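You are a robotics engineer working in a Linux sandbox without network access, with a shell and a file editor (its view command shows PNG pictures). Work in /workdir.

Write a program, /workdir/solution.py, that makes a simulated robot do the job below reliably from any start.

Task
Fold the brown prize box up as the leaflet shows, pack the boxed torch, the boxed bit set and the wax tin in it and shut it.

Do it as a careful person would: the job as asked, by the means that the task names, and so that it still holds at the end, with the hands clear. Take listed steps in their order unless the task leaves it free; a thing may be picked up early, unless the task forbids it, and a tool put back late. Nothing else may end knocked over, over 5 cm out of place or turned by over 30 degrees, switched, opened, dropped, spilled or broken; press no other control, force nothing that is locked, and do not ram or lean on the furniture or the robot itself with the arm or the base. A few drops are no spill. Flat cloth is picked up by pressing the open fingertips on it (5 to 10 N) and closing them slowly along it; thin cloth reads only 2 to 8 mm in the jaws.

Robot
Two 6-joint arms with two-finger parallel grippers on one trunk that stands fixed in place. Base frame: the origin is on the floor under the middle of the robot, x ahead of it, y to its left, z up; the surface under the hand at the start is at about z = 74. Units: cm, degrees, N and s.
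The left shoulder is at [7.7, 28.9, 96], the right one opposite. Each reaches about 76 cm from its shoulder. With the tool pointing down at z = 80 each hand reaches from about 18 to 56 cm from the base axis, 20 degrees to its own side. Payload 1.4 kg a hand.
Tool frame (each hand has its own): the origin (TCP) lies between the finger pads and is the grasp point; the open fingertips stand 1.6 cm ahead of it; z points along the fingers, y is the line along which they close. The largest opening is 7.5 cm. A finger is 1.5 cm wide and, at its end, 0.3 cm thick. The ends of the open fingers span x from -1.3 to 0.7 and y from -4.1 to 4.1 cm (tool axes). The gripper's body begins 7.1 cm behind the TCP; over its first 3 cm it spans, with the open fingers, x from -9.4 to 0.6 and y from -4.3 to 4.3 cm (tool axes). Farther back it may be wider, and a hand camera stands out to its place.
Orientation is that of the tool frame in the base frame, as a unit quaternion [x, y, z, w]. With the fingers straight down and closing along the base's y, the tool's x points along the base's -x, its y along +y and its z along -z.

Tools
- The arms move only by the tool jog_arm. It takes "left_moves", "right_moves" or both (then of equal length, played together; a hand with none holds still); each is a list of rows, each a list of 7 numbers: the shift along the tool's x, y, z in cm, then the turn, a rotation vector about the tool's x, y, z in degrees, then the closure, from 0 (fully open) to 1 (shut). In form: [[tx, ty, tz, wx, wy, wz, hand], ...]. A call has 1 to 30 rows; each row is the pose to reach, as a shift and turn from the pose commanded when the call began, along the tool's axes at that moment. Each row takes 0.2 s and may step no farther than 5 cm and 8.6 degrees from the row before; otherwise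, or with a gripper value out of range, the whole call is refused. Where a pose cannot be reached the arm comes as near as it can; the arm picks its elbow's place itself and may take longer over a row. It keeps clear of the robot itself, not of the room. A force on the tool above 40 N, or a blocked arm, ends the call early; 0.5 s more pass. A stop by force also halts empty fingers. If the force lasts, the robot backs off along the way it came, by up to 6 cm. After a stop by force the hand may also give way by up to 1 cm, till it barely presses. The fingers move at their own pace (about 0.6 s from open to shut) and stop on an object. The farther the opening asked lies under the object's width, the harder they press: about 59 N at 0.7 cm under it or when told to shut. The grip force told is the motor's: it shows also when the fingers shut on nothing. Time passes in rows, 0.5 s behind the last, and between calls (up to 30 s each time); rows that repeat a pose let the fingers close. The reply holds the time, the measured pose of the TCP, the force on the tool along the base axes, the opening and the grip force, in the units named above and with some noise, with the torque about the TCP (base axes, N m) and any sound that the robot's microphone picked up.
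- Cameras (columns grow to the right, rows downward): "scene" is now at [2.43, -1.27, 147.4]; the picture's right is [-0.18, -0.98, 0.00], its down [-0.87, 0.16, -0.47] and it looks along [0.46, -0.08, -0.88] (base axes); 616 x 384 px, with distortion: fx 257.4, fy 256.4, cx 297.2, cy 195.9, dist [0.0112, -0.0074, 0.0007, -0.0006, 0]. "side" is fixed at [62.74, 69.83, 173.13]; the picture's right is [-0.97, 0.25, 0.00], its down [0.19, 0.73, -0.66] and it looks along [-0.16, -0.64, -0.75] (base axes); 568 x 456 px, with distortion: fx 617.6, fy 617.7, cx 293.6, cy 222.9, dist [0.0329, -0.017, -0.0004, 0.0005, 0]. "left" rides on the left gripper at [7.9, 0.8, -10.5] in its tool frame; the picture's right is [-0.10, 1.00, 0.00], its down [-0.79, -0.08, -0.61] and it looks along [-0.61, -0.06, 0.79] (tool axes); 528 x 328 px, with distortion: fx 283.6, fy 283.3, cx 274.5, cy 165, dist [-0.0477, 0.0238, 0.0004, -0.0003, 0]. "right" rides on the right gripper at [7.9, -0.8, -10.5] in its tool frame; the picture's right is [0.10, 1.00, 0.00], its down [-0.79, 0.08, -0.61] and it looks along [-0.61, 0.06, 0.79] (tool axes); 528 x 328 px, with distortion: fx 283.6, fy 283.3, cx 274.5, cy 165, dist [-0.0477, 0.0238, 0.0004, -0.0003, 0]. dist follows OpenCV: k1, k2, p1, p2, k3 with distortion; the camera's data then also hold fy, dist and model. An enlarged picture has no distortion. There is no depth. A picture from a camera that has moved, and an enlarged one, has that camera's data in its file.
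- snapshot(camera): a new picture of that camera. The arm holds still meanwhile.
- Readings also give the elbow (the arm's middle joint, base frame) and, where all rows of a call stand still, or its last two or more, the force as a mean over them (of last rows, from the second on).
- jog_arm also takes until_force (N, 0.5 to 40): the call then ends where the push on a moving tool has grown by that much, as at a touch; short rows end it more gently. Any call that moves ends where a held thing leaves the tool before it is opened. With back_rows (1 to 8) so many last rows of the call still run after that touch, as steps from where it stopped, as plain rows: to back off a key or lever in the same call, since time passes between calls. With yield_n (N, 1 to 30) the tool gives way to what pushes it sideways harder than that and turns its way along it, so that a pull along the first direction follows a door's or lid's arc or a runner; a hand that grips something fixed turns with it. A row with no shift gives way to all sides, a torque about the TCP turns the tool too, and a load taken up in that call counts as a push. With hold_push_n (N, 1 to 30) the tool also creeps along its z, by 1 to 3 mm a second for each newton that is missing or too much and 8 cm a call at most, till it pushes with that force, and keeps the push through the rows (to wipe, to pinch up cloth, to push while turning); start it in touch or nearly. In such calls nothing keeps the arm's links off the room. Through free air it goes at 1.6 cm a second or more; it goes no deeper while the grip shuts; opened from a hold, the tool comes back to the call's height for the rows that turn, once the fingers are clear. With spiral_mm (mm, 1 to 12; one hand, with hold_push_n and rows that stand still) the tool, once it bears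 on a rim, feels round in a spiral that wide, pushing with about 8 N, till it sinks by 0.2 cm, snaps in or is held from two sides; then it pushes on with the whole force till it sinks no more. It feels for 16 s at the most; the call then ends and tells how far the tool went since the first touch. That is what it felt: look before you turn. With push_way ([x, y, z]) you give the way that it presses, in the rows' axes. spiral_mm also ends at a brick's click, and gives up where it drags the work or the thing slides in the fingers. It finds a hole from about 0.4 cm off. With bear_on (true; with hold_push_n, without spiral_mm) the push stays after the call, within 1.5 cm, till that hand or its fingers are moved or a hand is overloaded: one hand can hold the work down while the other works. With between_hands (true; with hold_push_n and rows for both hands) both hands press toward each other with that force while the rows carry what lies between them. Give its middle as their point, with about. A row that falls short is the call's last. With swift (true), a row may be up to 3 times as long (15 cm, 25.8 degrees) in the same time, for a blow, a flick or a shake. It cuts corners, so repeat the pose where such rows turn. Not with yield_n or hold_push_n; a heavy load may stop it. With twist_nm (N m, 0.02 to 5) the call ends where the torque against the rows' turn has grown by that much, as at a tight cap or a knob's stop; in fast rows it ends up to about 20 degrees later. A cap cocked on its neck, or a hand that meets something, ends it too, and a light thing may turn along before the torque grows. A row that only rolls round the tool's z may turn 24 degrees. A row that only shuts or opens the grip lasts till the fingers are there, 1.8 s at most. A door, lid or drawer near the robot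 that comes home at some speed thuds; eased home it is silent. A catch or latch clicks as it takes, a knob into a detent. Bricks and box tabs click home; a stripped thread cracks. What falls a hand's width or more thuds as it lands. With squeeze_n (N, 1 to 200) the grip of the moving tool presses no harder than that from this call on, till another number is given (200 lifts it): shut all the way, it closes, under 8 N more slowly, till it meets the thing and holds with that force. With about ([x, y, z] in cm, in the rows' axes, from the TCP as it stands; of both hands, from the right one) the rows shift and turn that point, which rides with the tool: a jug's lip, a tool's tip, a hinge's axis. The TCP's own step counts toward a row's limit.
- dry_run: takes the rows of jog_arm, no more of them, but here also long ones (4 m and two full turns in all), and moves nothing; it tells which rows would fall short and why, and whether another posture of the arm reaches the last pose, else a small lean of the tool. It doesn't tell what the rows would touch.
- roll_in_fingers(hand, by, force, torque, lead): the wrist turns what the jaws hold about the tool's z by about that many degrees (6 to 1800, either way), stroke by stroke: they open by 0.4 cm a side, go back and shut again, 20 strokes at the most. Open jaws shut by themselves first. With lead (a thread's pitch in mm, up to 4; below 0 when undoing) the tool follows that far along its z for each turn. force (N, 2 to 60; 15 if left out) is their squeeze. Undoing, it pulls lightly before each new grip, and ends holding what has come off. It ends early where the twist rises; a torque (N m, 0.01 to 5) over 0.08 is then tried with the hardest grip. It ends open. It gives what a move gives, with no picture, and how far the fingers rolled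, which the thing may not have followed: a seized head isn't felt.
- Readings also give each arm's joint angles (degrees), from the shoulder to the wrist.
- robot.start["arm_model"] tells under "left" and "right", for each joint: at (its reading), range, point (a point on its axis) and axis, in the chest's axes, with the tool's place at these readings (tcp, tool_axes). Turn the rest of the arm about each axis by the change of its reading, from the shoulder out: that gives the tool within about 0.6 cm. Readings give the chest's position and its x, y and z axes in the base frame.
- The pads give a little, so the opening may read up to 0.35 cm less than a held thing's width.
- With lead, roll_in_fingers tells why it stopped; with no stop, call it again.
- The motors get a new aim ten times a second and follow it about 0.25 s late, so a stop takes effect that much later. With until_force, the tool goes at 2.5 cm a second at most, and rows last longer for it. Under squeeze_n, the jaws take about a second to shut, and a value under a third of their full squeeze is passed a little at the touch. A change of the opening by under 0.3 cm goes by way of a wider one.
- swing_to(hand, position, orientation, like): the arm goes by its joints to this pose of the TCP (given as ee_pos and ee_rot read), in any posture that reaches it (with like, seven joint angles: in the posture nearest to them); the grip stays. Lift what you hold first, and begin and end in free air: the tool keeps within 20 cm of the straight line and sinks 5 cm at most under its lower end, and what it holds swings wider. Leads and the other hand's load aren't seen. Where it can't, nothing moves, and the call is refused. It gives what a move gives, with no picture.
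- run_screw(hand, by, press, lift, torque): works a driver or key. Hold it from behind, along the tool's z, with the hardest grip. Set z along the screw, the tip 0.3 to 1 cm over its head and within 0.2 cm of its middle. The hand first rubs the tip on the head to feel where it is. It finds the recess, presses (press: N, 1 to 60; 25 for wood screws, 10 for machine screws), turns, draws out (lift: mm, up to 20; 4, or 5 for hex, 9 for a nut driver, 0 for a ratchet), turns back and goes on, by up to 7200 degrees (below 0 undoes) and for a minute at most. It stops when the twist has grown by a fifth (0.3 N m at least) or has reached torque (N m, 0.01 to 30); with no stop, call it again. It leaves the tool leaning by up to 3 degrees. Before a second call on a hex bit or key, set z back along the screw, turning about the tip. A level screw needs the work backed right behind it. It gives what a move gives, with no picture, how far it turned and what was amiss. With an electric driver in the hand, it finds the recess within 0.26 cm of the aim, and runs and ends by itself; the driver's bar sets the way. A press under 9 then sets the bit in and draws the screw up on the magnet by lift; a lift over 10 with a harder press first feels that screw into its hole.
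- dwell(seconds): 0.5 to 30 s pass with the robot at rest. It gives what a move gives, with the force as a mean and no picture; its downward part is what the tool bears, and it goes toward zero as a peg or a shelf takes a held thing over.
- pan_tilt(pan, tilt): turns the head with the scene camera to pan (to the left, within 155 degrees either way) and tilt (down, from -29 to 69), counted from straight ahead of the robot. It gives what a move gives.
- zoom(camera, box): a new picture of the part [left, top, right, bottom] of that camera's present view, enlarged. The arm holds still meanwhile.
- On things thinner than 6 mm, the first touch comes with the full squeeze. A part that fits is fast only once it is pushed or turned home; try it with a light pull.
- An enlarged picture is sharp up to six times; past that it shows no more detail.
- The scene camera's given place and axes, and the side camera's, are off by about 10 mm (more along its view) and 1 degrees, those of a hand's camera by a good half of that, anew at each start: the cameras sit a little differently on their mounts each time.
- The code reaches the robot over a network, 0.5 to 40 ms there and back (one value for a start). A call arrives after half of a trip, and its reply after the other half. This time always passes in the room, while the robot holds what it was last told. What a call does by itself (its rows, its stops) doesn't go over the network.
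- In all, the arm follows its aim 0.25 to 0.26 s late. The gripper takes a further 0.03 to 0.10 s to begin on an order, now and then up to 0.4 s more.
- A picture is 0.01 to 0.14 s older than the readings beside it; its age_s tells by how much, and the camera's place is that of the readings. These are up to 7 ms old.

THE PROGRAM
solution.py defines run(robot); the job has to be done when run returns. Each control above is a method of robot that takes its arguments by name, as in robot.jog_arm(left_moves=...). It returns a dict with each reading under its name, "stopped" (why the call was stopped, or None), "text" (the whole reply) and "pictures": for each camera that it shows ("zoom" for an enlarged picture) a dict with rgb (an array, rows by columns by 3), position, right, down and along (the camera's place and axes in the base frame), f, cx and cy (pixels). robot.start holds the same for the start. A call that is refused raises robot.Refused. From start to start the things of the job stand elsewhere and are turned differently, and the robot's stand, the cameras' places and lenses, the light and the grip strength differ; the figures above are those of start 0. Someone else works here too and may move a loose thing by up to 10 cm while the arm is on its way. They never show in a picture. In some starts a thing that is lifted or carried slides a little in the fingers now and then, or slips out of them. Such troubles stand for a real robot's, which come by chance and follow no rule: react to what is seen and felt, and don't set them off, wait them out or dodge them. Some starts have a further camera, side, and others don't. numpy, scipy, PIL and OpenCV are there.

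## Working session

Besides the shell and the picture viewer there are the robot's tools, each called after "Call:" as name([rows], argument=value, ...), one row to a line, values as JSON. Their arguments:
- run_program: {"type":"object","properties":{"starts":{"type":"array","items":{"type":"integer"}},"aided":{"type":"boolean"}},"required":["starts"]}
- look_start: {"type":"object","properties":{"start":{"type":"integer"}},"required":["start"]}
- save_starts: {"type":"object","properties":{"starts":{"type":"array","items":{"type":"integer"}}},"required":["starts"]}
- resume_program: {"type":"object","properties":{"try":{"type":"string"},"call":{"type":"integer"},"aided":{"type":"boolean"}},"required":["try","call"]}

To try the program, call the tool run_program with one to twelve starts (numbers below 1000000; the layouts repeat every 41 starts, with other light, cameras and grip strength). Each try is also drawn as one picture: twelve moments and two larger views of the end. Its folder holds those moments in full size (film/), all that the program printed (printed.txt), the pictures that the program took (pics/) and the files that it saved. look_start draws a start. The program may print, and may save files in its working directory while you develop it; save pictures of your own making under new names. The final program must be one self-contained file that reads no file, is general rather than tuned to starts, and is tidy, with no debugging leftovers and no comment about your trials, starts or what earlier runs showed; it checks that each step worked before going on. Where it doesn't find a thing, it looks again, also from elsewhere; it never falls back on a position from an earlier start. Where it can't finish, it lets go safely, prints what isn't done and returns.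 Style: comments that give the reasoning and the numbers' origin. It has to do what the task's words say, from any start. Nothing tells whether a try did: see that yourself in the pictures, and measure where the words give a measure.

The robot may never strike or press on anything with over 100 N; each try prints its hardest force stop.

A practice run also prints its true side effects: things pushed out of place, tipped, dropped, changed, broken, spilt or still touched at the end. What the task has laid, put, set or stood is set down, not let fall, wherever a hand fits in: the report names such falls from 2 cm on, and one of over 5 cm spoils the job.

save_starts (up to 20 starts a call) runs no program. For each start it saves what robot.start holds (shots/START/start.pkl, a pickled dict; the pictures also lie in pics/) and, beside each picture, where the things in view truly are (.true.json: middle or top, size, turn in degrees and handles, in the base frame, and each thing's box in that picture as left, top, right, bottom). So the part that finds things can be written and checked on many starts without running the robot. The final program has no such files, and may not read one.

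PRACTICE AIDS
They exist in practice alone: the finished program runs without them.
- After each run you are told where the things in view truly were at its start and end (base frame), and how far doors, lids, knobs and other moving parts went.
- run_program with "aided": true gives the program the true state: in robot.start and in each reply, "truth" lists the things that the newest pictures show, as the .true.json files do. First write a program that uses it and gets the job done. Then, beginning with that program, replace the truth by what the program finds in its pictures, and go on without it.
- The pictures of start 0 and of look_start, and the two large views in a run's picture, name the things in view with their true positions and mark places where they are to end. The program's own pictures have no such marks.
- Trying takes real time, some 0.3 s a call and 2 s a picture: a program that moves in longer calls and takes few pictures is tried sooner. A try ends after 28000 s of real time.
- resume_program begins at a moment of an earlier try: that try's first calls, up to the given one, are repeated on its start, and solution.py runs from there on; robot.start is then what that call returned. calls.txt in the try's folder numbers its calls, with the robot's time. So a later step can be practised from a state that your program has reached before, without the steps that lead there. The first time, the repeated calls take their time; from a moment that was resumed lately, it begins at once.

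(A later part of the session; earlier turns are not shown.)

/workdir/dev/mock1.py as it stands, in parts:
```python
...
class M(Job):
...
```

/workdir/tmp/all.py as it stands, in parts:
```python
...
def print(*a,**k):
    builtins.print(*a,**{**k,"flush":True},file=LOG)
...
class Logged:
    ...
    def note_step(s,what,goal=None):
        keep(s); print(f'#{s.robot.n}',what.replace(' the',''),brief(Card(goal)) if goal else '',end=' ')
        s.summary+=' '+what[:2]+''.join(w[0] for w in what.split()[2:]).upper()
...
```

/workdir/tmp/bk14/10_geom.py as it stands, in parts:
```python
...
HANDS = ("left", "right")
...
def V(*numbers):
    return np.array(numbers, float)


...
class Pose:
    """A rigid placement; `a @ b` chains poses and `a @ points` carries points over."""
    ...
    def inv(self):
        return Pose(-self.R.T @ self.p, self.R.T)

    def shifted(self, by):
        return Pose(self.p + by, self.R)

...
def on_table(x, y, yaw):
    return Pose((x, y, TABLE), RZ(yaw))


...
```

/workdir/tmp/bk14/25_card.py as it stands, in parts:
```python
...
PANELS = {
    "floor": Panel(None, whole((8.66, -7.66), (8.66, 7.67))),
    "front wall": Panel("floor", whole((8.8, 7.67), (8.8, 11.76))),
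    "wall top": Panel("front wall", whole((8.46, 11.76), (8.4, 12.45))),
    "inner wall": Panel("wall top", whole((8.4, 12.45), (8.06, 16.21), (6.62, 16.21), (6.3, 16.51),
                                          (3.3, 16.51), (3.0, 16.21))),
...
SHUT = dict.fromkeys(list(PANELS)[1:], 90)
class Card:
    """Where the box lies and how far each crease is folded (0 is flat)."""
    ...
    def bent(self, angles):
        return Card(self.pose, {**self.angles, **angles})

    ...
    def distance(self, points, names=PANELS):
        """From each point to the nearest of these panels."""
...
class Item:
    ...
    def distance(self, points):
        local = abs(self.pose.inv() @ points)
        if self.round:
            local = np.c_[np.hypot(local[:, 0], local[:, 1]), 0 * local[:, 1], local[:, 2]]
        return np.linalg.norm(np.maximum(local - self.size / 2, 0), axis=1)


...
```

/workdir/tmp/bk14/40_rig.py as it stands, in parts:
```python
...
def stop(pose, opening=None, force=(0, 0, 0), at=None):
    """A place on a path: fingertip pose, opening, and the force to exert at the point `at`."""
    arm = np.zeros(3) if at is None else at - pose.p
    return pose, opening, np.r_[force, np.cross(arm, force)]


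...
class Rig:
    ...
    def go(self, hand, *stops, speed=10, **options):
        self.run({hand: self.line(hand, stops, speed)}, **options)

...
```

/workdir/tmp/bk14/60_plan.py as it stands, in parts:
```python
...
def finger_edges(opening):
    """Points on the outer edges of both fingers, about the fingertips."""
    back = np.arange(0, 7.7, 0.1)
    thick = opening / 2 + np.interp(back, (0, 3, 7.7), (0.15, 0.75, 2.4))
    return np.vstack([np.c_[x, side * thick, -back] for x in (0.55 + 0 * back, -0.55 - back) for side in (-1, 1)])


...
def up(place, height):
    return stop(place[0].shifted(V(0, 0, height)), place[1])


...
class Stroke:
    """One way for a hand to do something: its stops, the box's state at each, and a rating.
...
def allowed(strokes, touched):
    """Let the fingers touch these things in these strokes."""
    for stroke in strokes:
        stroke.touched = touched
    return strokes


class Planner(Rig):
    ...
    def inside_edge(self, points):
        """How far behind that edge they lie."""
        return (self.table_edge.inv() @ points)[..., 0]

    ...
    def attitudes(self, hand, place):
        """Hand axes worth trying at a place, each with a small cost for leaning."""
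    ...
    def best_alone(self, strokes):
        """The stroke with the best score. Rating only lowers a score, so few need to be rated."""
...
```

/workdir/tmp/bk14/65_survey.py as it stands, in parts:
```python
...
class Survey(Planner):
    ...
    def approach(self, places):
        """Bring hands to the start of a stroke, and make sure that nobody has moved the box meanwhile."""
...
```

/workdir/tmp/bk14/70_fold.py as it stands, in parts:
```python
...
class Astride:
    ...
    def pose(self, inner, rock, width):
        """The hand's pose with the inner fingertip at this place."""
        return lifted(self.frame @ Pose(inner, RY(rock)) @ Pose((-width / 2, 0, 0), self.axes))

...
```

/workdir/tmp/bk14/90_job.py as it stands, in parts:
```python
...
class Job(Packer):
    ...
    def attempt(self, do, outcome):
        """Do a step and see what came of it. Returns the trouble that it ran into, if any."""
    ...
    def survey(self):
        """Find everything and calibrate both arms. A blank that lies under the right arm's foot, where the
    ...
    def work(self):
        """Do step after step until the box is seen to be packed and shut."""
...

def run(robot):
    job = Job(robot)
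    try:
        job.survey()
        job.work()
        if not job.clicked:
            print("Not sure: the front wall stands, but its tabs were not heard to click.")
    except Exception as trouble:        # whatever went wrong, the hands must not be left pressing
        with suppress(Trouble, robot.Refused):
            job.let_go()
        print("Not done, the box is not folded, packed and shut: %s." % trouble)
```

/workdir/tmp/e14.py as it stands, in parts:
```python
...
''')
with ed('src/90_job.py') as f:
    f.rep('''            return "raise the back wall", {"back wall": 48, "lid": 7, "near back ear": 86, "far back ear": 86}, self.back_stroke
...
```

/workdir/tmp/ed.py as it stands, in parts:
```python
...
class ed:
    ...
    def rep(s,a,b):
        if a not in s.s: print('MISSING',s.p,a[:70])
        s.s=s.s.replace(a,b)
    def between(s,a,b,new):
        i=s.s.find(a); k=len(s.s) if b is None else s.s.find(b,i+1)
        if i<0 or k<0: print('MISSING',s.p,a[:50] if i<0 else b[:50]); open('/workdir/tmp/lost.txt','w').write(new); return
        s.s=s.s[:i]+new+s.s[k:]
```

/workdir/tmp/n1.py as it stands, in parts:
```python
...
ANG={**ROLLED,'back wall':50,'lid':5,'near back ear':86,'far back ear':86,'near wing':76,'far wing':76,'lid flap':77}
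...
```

View /workdir/tmp/ends103.png

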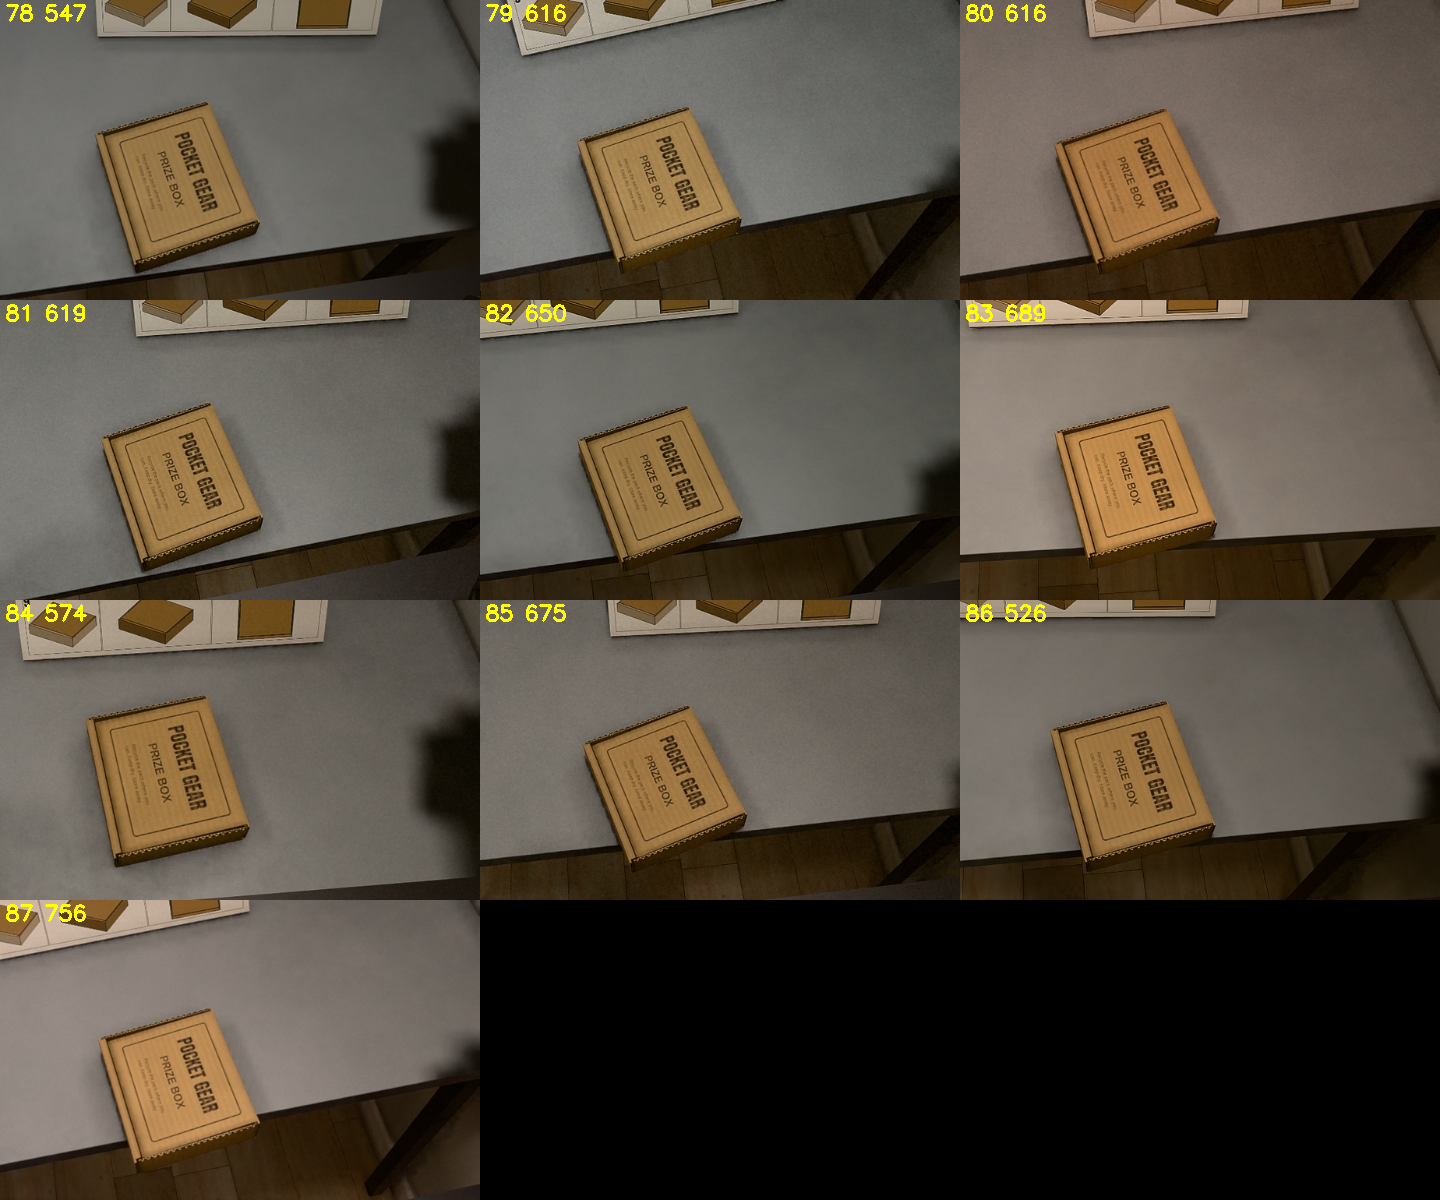

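View /workdir/runs/103_start80/film.png

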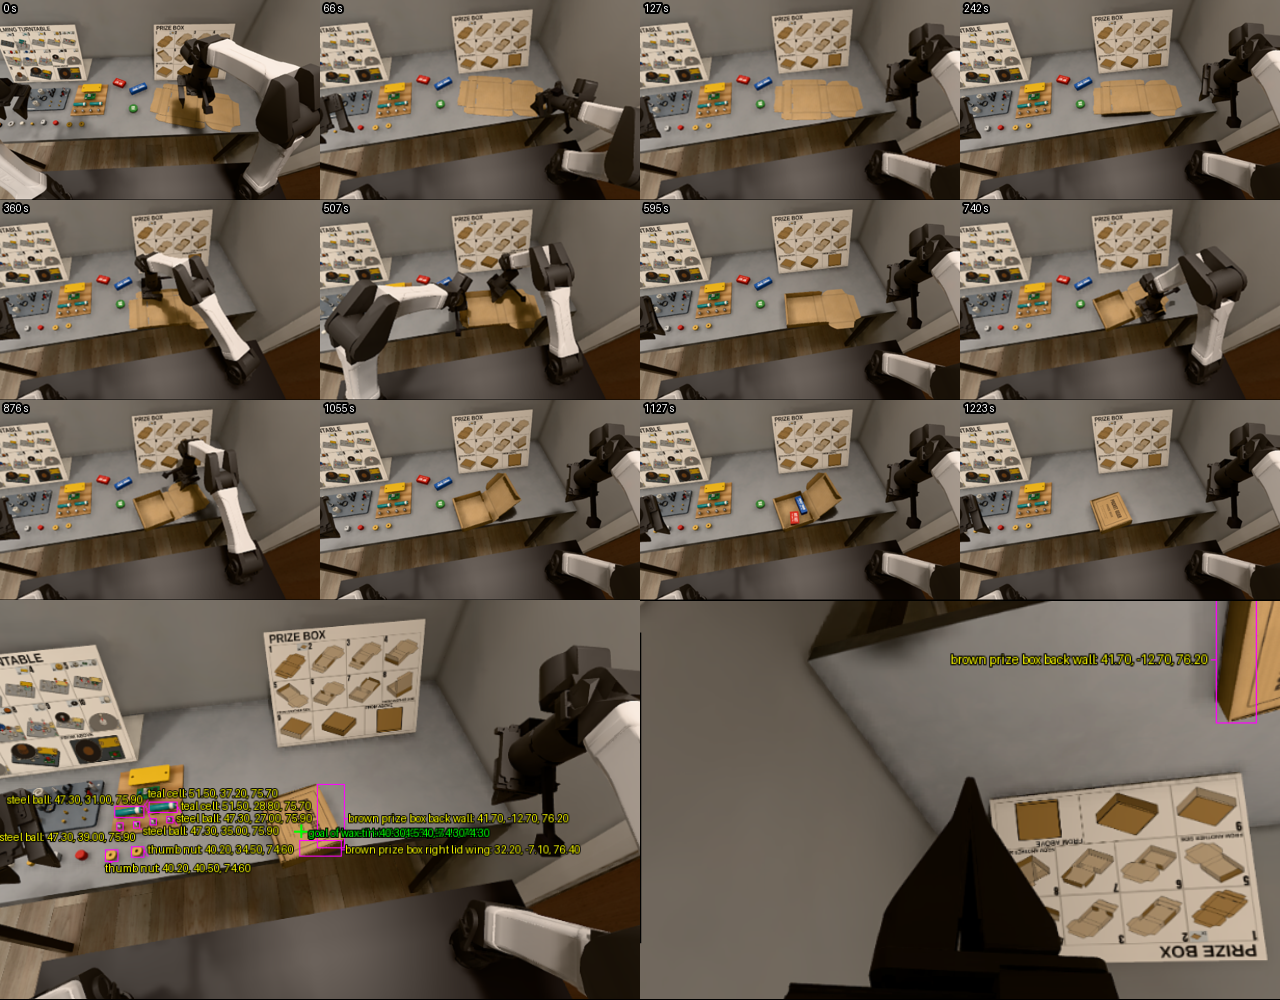

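```bash
cd /workdir && for s in 099 103; do for d in runs/${s}_start*; do echo -n "${d##*t}:$(date -r $d/printed.txt +%H:%M) "; done; echo; done; PYTHONPATH=tmp python - <<'E'
from ed import ed
with ed('src/90_job.py') as f:
    f.rep('''

def run(robot):''','''
    def shove_stroke(self):
        """Push the shut box by the middle of its near side until it stands about 2 cm behind the table's edge."""
        card, way, strokes = self.card, self.card.pose.R[:, 0], []
        start = card.pose @ V((card.pose.inv() @ card.corners)[:, 0].min() - 2, 0, 2.2)       # half-way up the wall
        push = way * min(3.5 - self.inside_edge(card.corners).min(), 9)
        cards = [Card(card.pose.shifted(share * push), card.angles) for share in (0, 0, 1, 1, 1)]
        for hand in HANDS:
            for R, cost in self.attitudes(hand, start):
                path = [stop(Pose(start + shift, R), 0) for shift in (0, push, push - way)]
                strokes.append(Stroke(hand, [up(path[0], 6), *path, up(path[-1], 6)], cards, cost))
        stroke = self.best_alone(strokes)
        self.approach({stroke.hand: stroke.stops[0]})
        self.go(stroke.hand, *stroke.stops[1:], speed=5)
        self.card = Card(card.pose.shifted(push - way), card.angles)        # the first centimetre goes through air

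    def leave_safely(self):
        """For the arms to reach it, the box may have had to jut out over the table's edge. It is not left so."""
        for _ in range(2):
            if self.inside_edge(self.card.corners).min() < -0.5:
                self.note_step("shove")
                self.attempt(self.shove_stroke, {})
        self.work()             # in case the lid has come up


def run(robot):''')
    f.rep('''        job.work()
''','''        job.work()
        job.leave_safely()
''')
E
cat > tmp/n5.py <<'E'
from n1 import *
for n,P in (39,(37.9,-7.2,6)),(39,(40.2,-4,12)),(37,(29,-6,16)),(9,(30,-25,-10)),(21,(28,-22,0)):
    j=M(R(n)); j.log=''; j.survey(); j.card=Card(on_table(*P)).bent({**ANG,**SHUT})
    for i in j.items: i.pose=j.card.pose@Pose((0,0,1.5)); i.packed=True
    b=j.best_alone
    def best(s):
        k=b(s); P=j.card.pose.inv()@k.stops[1][0]; builtins.print(k.hand,P.p.round(1),P.R[:,[0,2]].T.round(2).tolist(),'gap %.1f'%j.card.distance(k.stops[1][0]@finger_edges(0)).min()); return k
    j.best_alone=best; o=j.inside_edge(j.card.corners).min(); j.leave_safely(); builtins.print(n,round(o,1),round(j.inside_edge(j.card.corners).min(),1),j.log)
E
cd tmp; OMP_NUM_THREADS=1 timeout 40 python n5.py; cd ..; grep -n "def match_box" -A26 src/65_survey.py | cut -d- -f2-; head -30 src/10_geom.py; bash build.sh; python -c "import solution"
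```

```text
30:17:41 31:17:40 32:17:41 33:17:41 34:17:40 35:17:41 36:17:41 37:18:52 38:17:41 39:18:25 40:17:40 
78:19:32 79:19:32 80:19:32 81:19:32 82:19:32 83:19:33 84:19:32 85:19:32 86:19:33 87:19:32 
39 -4.8 -4.8  cal cal sh!no_hand_can_ sh!no_hand_can_
39 -3.1 -3.1  cal cal sh!no_hand_can_ sh!no_hand_can_
37 -4.7 -4.7  cal cal sh!no_hand_can_ sh!no_hand_can_
left [-10.8   0.    2.2] [[-0.45, 0.77, -0.45], [-0.16, -0.57, -0.81]] gap 0.3
9 -1.4 1.8  cal fer8/72tin@58,-15 fer8/6set@58,-25 fer10 cal(39.5,-16.0,-20.0) cal shl2
21 -5.6 -5.6  cal fer8/14set@58,-17 fer10 cal(36.5,-22.0,-32.0) cal sh!no_hand_can_ sh!no_hand_can_
142:    def match_box(self, guesses):
        """Fit the box to an enlarged picture and tell whether it fits well."""
        points = np.vstack([guess.corners for guess in guesses])
        match = BoxMatch(self.head_view(points, LOOK_MARGIN), guesses[0].pose.p, self.table_edge)
        self.card, self.last_look = match.best(guesses), (points, match)
        self.note_fit(match.misfit(self.card))
        return match.misfit(self.card) < 12 and match.view.holds(match.view.project(self.card.corners)).all()

    def observe(self, *guesses):
        """Take the hands away and see how the box is folded and where everything lies."""
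        self.rest(*HANDS)
        if not self.match_box(guesses):
            # Farther off than this, a wooden board would pass for the shut box.
            pose = self.find_box(guesses, range(-60, 61, 4), 22)
            self.match_box([Card(pose, guess.angles) for guess in guesses])
        # The front wall stands upright only when rolled, which hides the rest, and its tabs keep it so.
        if self.card.angles["front wall"] > 78 or self.clicked and all(guess.rolled for guess in guesses):
            self.card = self.card.bent(ROLLED)
        if self.card.lid_turn < 80:
            self.find_items(self.last_look[1].view, self.head_view())

    def approach(self, places):
        """Bring hands to the start of a stroke, and make sure that nobody has moved the box meanwhile."""
        if self.rehearsing:
            raise Ready
        self.travel(places)
        if self.wary:
"""Fold the prize box, pack the torch, the bit set and the wax tin in it, and shut it.

The flat blank has a known outline, so it serves as the target on which the head camera and both arms
are calibrated. From then on the program goes round a loop. It takes the hands away and fits a jointed
model of the box to a picture. It picks the first step on the leaflet that this state still lacks: sides,
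front ears, front wall and its tabs, back ears, wings and flap, back wall, packing, shutting. It chooses,
among many ways of holding the hands, one that has room, and makes the stroke. So every step is checked
by eye before the next begins, and one that failed is tried again in another way.

Units are cm, degrees, N and s. Sizes of things were measured on pictures, and the card's stiffness by
pressing on it. Margins of a few millimetres allow for what the calibration leaves.
"""
import re
from collections import Counter
from contextlib import suppress
from itertools import compress, cycle, islice, product

import cv2
import numpy as np
from numpy.lib.stride_tricks import sliding_window_view
from scipy.optimize import least_squares
from scipy.spatial.distance import cdist
from scipy.spatial.transform import Rotation

TABLE = 74.0                    # height of the table top, from the robot's description
HANDS = ("left", "right")


def other(hand):
    return HANDS[hand == "left"]
```

```bash
cd /workdir && PYTHONPATH=tmp python - <<'E'
from ed import ed
with ed('src/90_job.py') as f:
    f.between('''        card, way, strokes = self.card''','''    def leave_safely''','''        card, way, strokes = self.card, self.card.pose.R[:, 0], []
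        side = card.pose @ V((card.pose.inv() @ card.corners)[:, 0].min(), 0, 2.8)
        push = min(2 - self.inside_edge(card.corners).min(), 8)
        goal = Card(card.pose.shifted(push * way), card.angles)
        for hand, standoff in product(HANDS, (2, 3, 4)):
            for R, cost in self.attitudes(hand, side - standoff * way):
                start = Pose(side - standoff * way, R)
                air = card.distance(start @ finger_edges(0)).min()
                path = [stop(start.shifted(gone * way), 0) for gone in (0, air + push, push)]
                if air > 1:         # so that the fingers don't come down on the wall
                    strokes.append(Stroke(hand, [up(path[0], 6), *path, up(path[-1], 6)], [card] * 2 + [goal] * 3,
                                          cost + standoff / 20))
        stroke = self.best_alone(allowed(strokes, PANELS))
        self.approach({stroke.hand: stroke.stops[0]})
        self.go(stroke.hand, *stroke.stops[1:], speed=5)
        self.card = goal

''')
with ed('src/10_geom.py') as f:
    f.rep('''by eye before the next begins, and one that failed is tried again in another way.
''','''by eye before the next begins, and one that failed is tried again in another way. At the end, a box that
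juts out over the table's edge is pushed back.
''')
E
cd tmp; OMP_NUM_THREADS=1 timeout 40 python n5.py; cd ..; bash build.sh; python -c "import solution"; grep -n "    def distance" -A12 src/25_card.py | head -16 | cut -d- -f2-
```

```text
left [-10.8   0.    2.8] [[0.04, 1.0, 0.0], [0.0, 0.0, -1.0]] gap 1.5
39 -4.8 2.0  cal cal shl1
left [-12.8   0.    2.8] [[-0.93, 0.36, 0.0], [0.0, 0.0, -1.0]] gap 1.4
39 -3.1 1.9  cal cal shl8
37 -4.7 -4.7  cal cal sh!no_hand_can_ sh!no_hand_can_
left [-11.8   0.    2.8] [[-0.47, 0.66, -0.59], [-0.22, -0.73, -0.64]] gap 1.1
9 -1.4 1.4  cal fer8/72tin@58,-15 fer8/6set@58,-25 fer10 cal(39.5,-16.0,-20.0) cal shl3
21 -5.6 -5.6  cal fer8/14set@58,-17 fer10 cal(36.5,-22.0,-32.0) cal sh!no_hand_can_ sh!no_hand_can_
86:    def distance(self, points, names=PANELS):
        """From each point to the nearest of these panels."""
        nearest = np.full(len(points), 99.0)
        for name in names:
            local = (points - self.frame[name].p) @ self.frame[name].R
            outside = local - np.clip(local, PANELS[name].low, PANELS[name].high)
            nearest = np.minimum(nearest, np.sqrt((outside ** 2).sum(1)) - CARD / 2)
        return nearest


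# The part of the floor that the lid's wings and flap leave free.
ZONE = V(-7.3, -6.7), V(7.3, 5.3)

-
120:    def distance(self, points):
        local = abs(self.pose.inv() @ points)
```

```bash
cd /workdir/tmp && sed -i 's/^for n,P in .*/for n,P in (3,(34.7,-3.2,16)),(4,(35.2,-6.4,10)),(0,(35.9,-7,12)),(39,(39.6,-6.6,9)),(37,(31.4,-6.6,13)),(39,(41.2,-7.5,6)):/' n5.py && OMP_NUM_THREADS=1 timeout 40 python n5.py; cd ..; awk 'length>130' solution.py; grep -c "self.note\|self.peek\|truth" solution.py; tail -48 solution.py
```

```text
left [-12.8   0.    2.8] [[-0.53, 0.84, 0.08], [-0.29, -0.1, -0.95]] gap 1.1
3 -4.0 1.8  cal cal shl3
left [-12.8   0.    2.8] [[-0.62, 0.79, 0.0], [0.0, 0.0, -1.0]] gap 1.9
4 -2.9 1.9  cal cal shl8
left [-11.8  -0.    2.8] [[-0.62, 0.79, 0.0], [0.0, 0.0, -1.0]] gap 1.1
0 -2.4 1.9  cal cal shl8
left [-12.8   0.    2.8] [[-0.94, 0.35, 0.0], [0.0, 0.0, -1.0]] gap 1.4
39 -3.4 1.9  cal cal shl8
left [-11.8   0.    2.8] [[0.29, 0.94, -0.18], [-0.3, -0.09, -0.95]] gap 1.6
37 -2.0 1.9  cal cal shl8
left [-10.8   0.    2.8] [[0.96, 0.28, 0.0], [0.0, 0.0, -1.0]] gap 1.3
39 -1.5 2.0  cal cal shl9
0
            if self.tries[what] >= MOST_TRIES or rounds[what] >= 2 * MOST_TRIES:
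                raise Trouble("could not " + what + (": %s" % trouble if trouble else ""))
            self.variety, self.demand = min(0.15 * self.tries[what], 0.4), 0 if rounds[what] < 2 else -2
            if goal := self.better_pose(do, isinstance(trouble, NoRoom)):
                self.attempt(lambda: (self.slide if self.card.rolled else self.drag)(goal), {})
            trouble = self.attempt(do, outcome)
            rounds[what] += 1
            self.tries[what] += not isinstance(trouble, (NoRoom, Moved))        # these come before anything is touched

    def shove_stroke(self):
        """Push the shut box by the middle of its near side until it stands about 2 cm behind the table's edge."""
        card, way, strokes = self.card, self.card.pose.R[:, 0], []
        side = card.pose @ V((card.pose.inv() @ card.corners)[:, 0].min(), 0, 2.8)
        push = min(2 - self.inside_edge(card.corners).min(), 8)
        goal = Card(card.pose.shifted(push * way), card.angles)
        for hand, standoff in product(HANDS, (2, 3, 4)):
            for R, cost in self.attitudes(hand, side - standoff * way):
                start = Pose(side - standoff * way, R)
                air = card.distance(start @ finger_edges(0)).min()
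                path = [stop(start.shifted(gone * way), 0) for gone in (0, air + push, push)]
                if air > 1:         # so that the fingers don't come down on the wall
                    strokes.append(Stroke(hand, [up(path[0], 6), *path, up(path[-1], 6)], [card] * 2 + [goal] * 3,
                                          cost + standoff / 20))
        stroke = self.best_alone(allowed(strokes, PANELS))
        self.approach({stroke.hand: stroke.stops[0]})
        self.go(stroke.hand, *stroke.stops[1:], speed=5)
        self.card = goal

    def leave_safely(self):
        """For the arms to reach it, the box may have had to jut out over the table's edge. It is not left so."""
        for _ in range(2):
            if self.inside_edge(self.card.corners).min() < -0.5:
                self.attempt(self.shove_stroke, {})
        self.work()             # in case the lid has come up


def run(robot):
    job = Job(robot)
    try:
        job.survey()
        job.work()
        job.leave_safely()
        if not job.clicked:
            print("Not sure: the front wall stands, but its tabs were not heard to click.")
    except Exception as trouble:        # whatever went wrong, the hands must not be left pressing
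        with suppress(Trouble, robot.Refused):
            job.let_go()
        print("Not done, the box is not folded, packed and shut: %s." % trouble)
```

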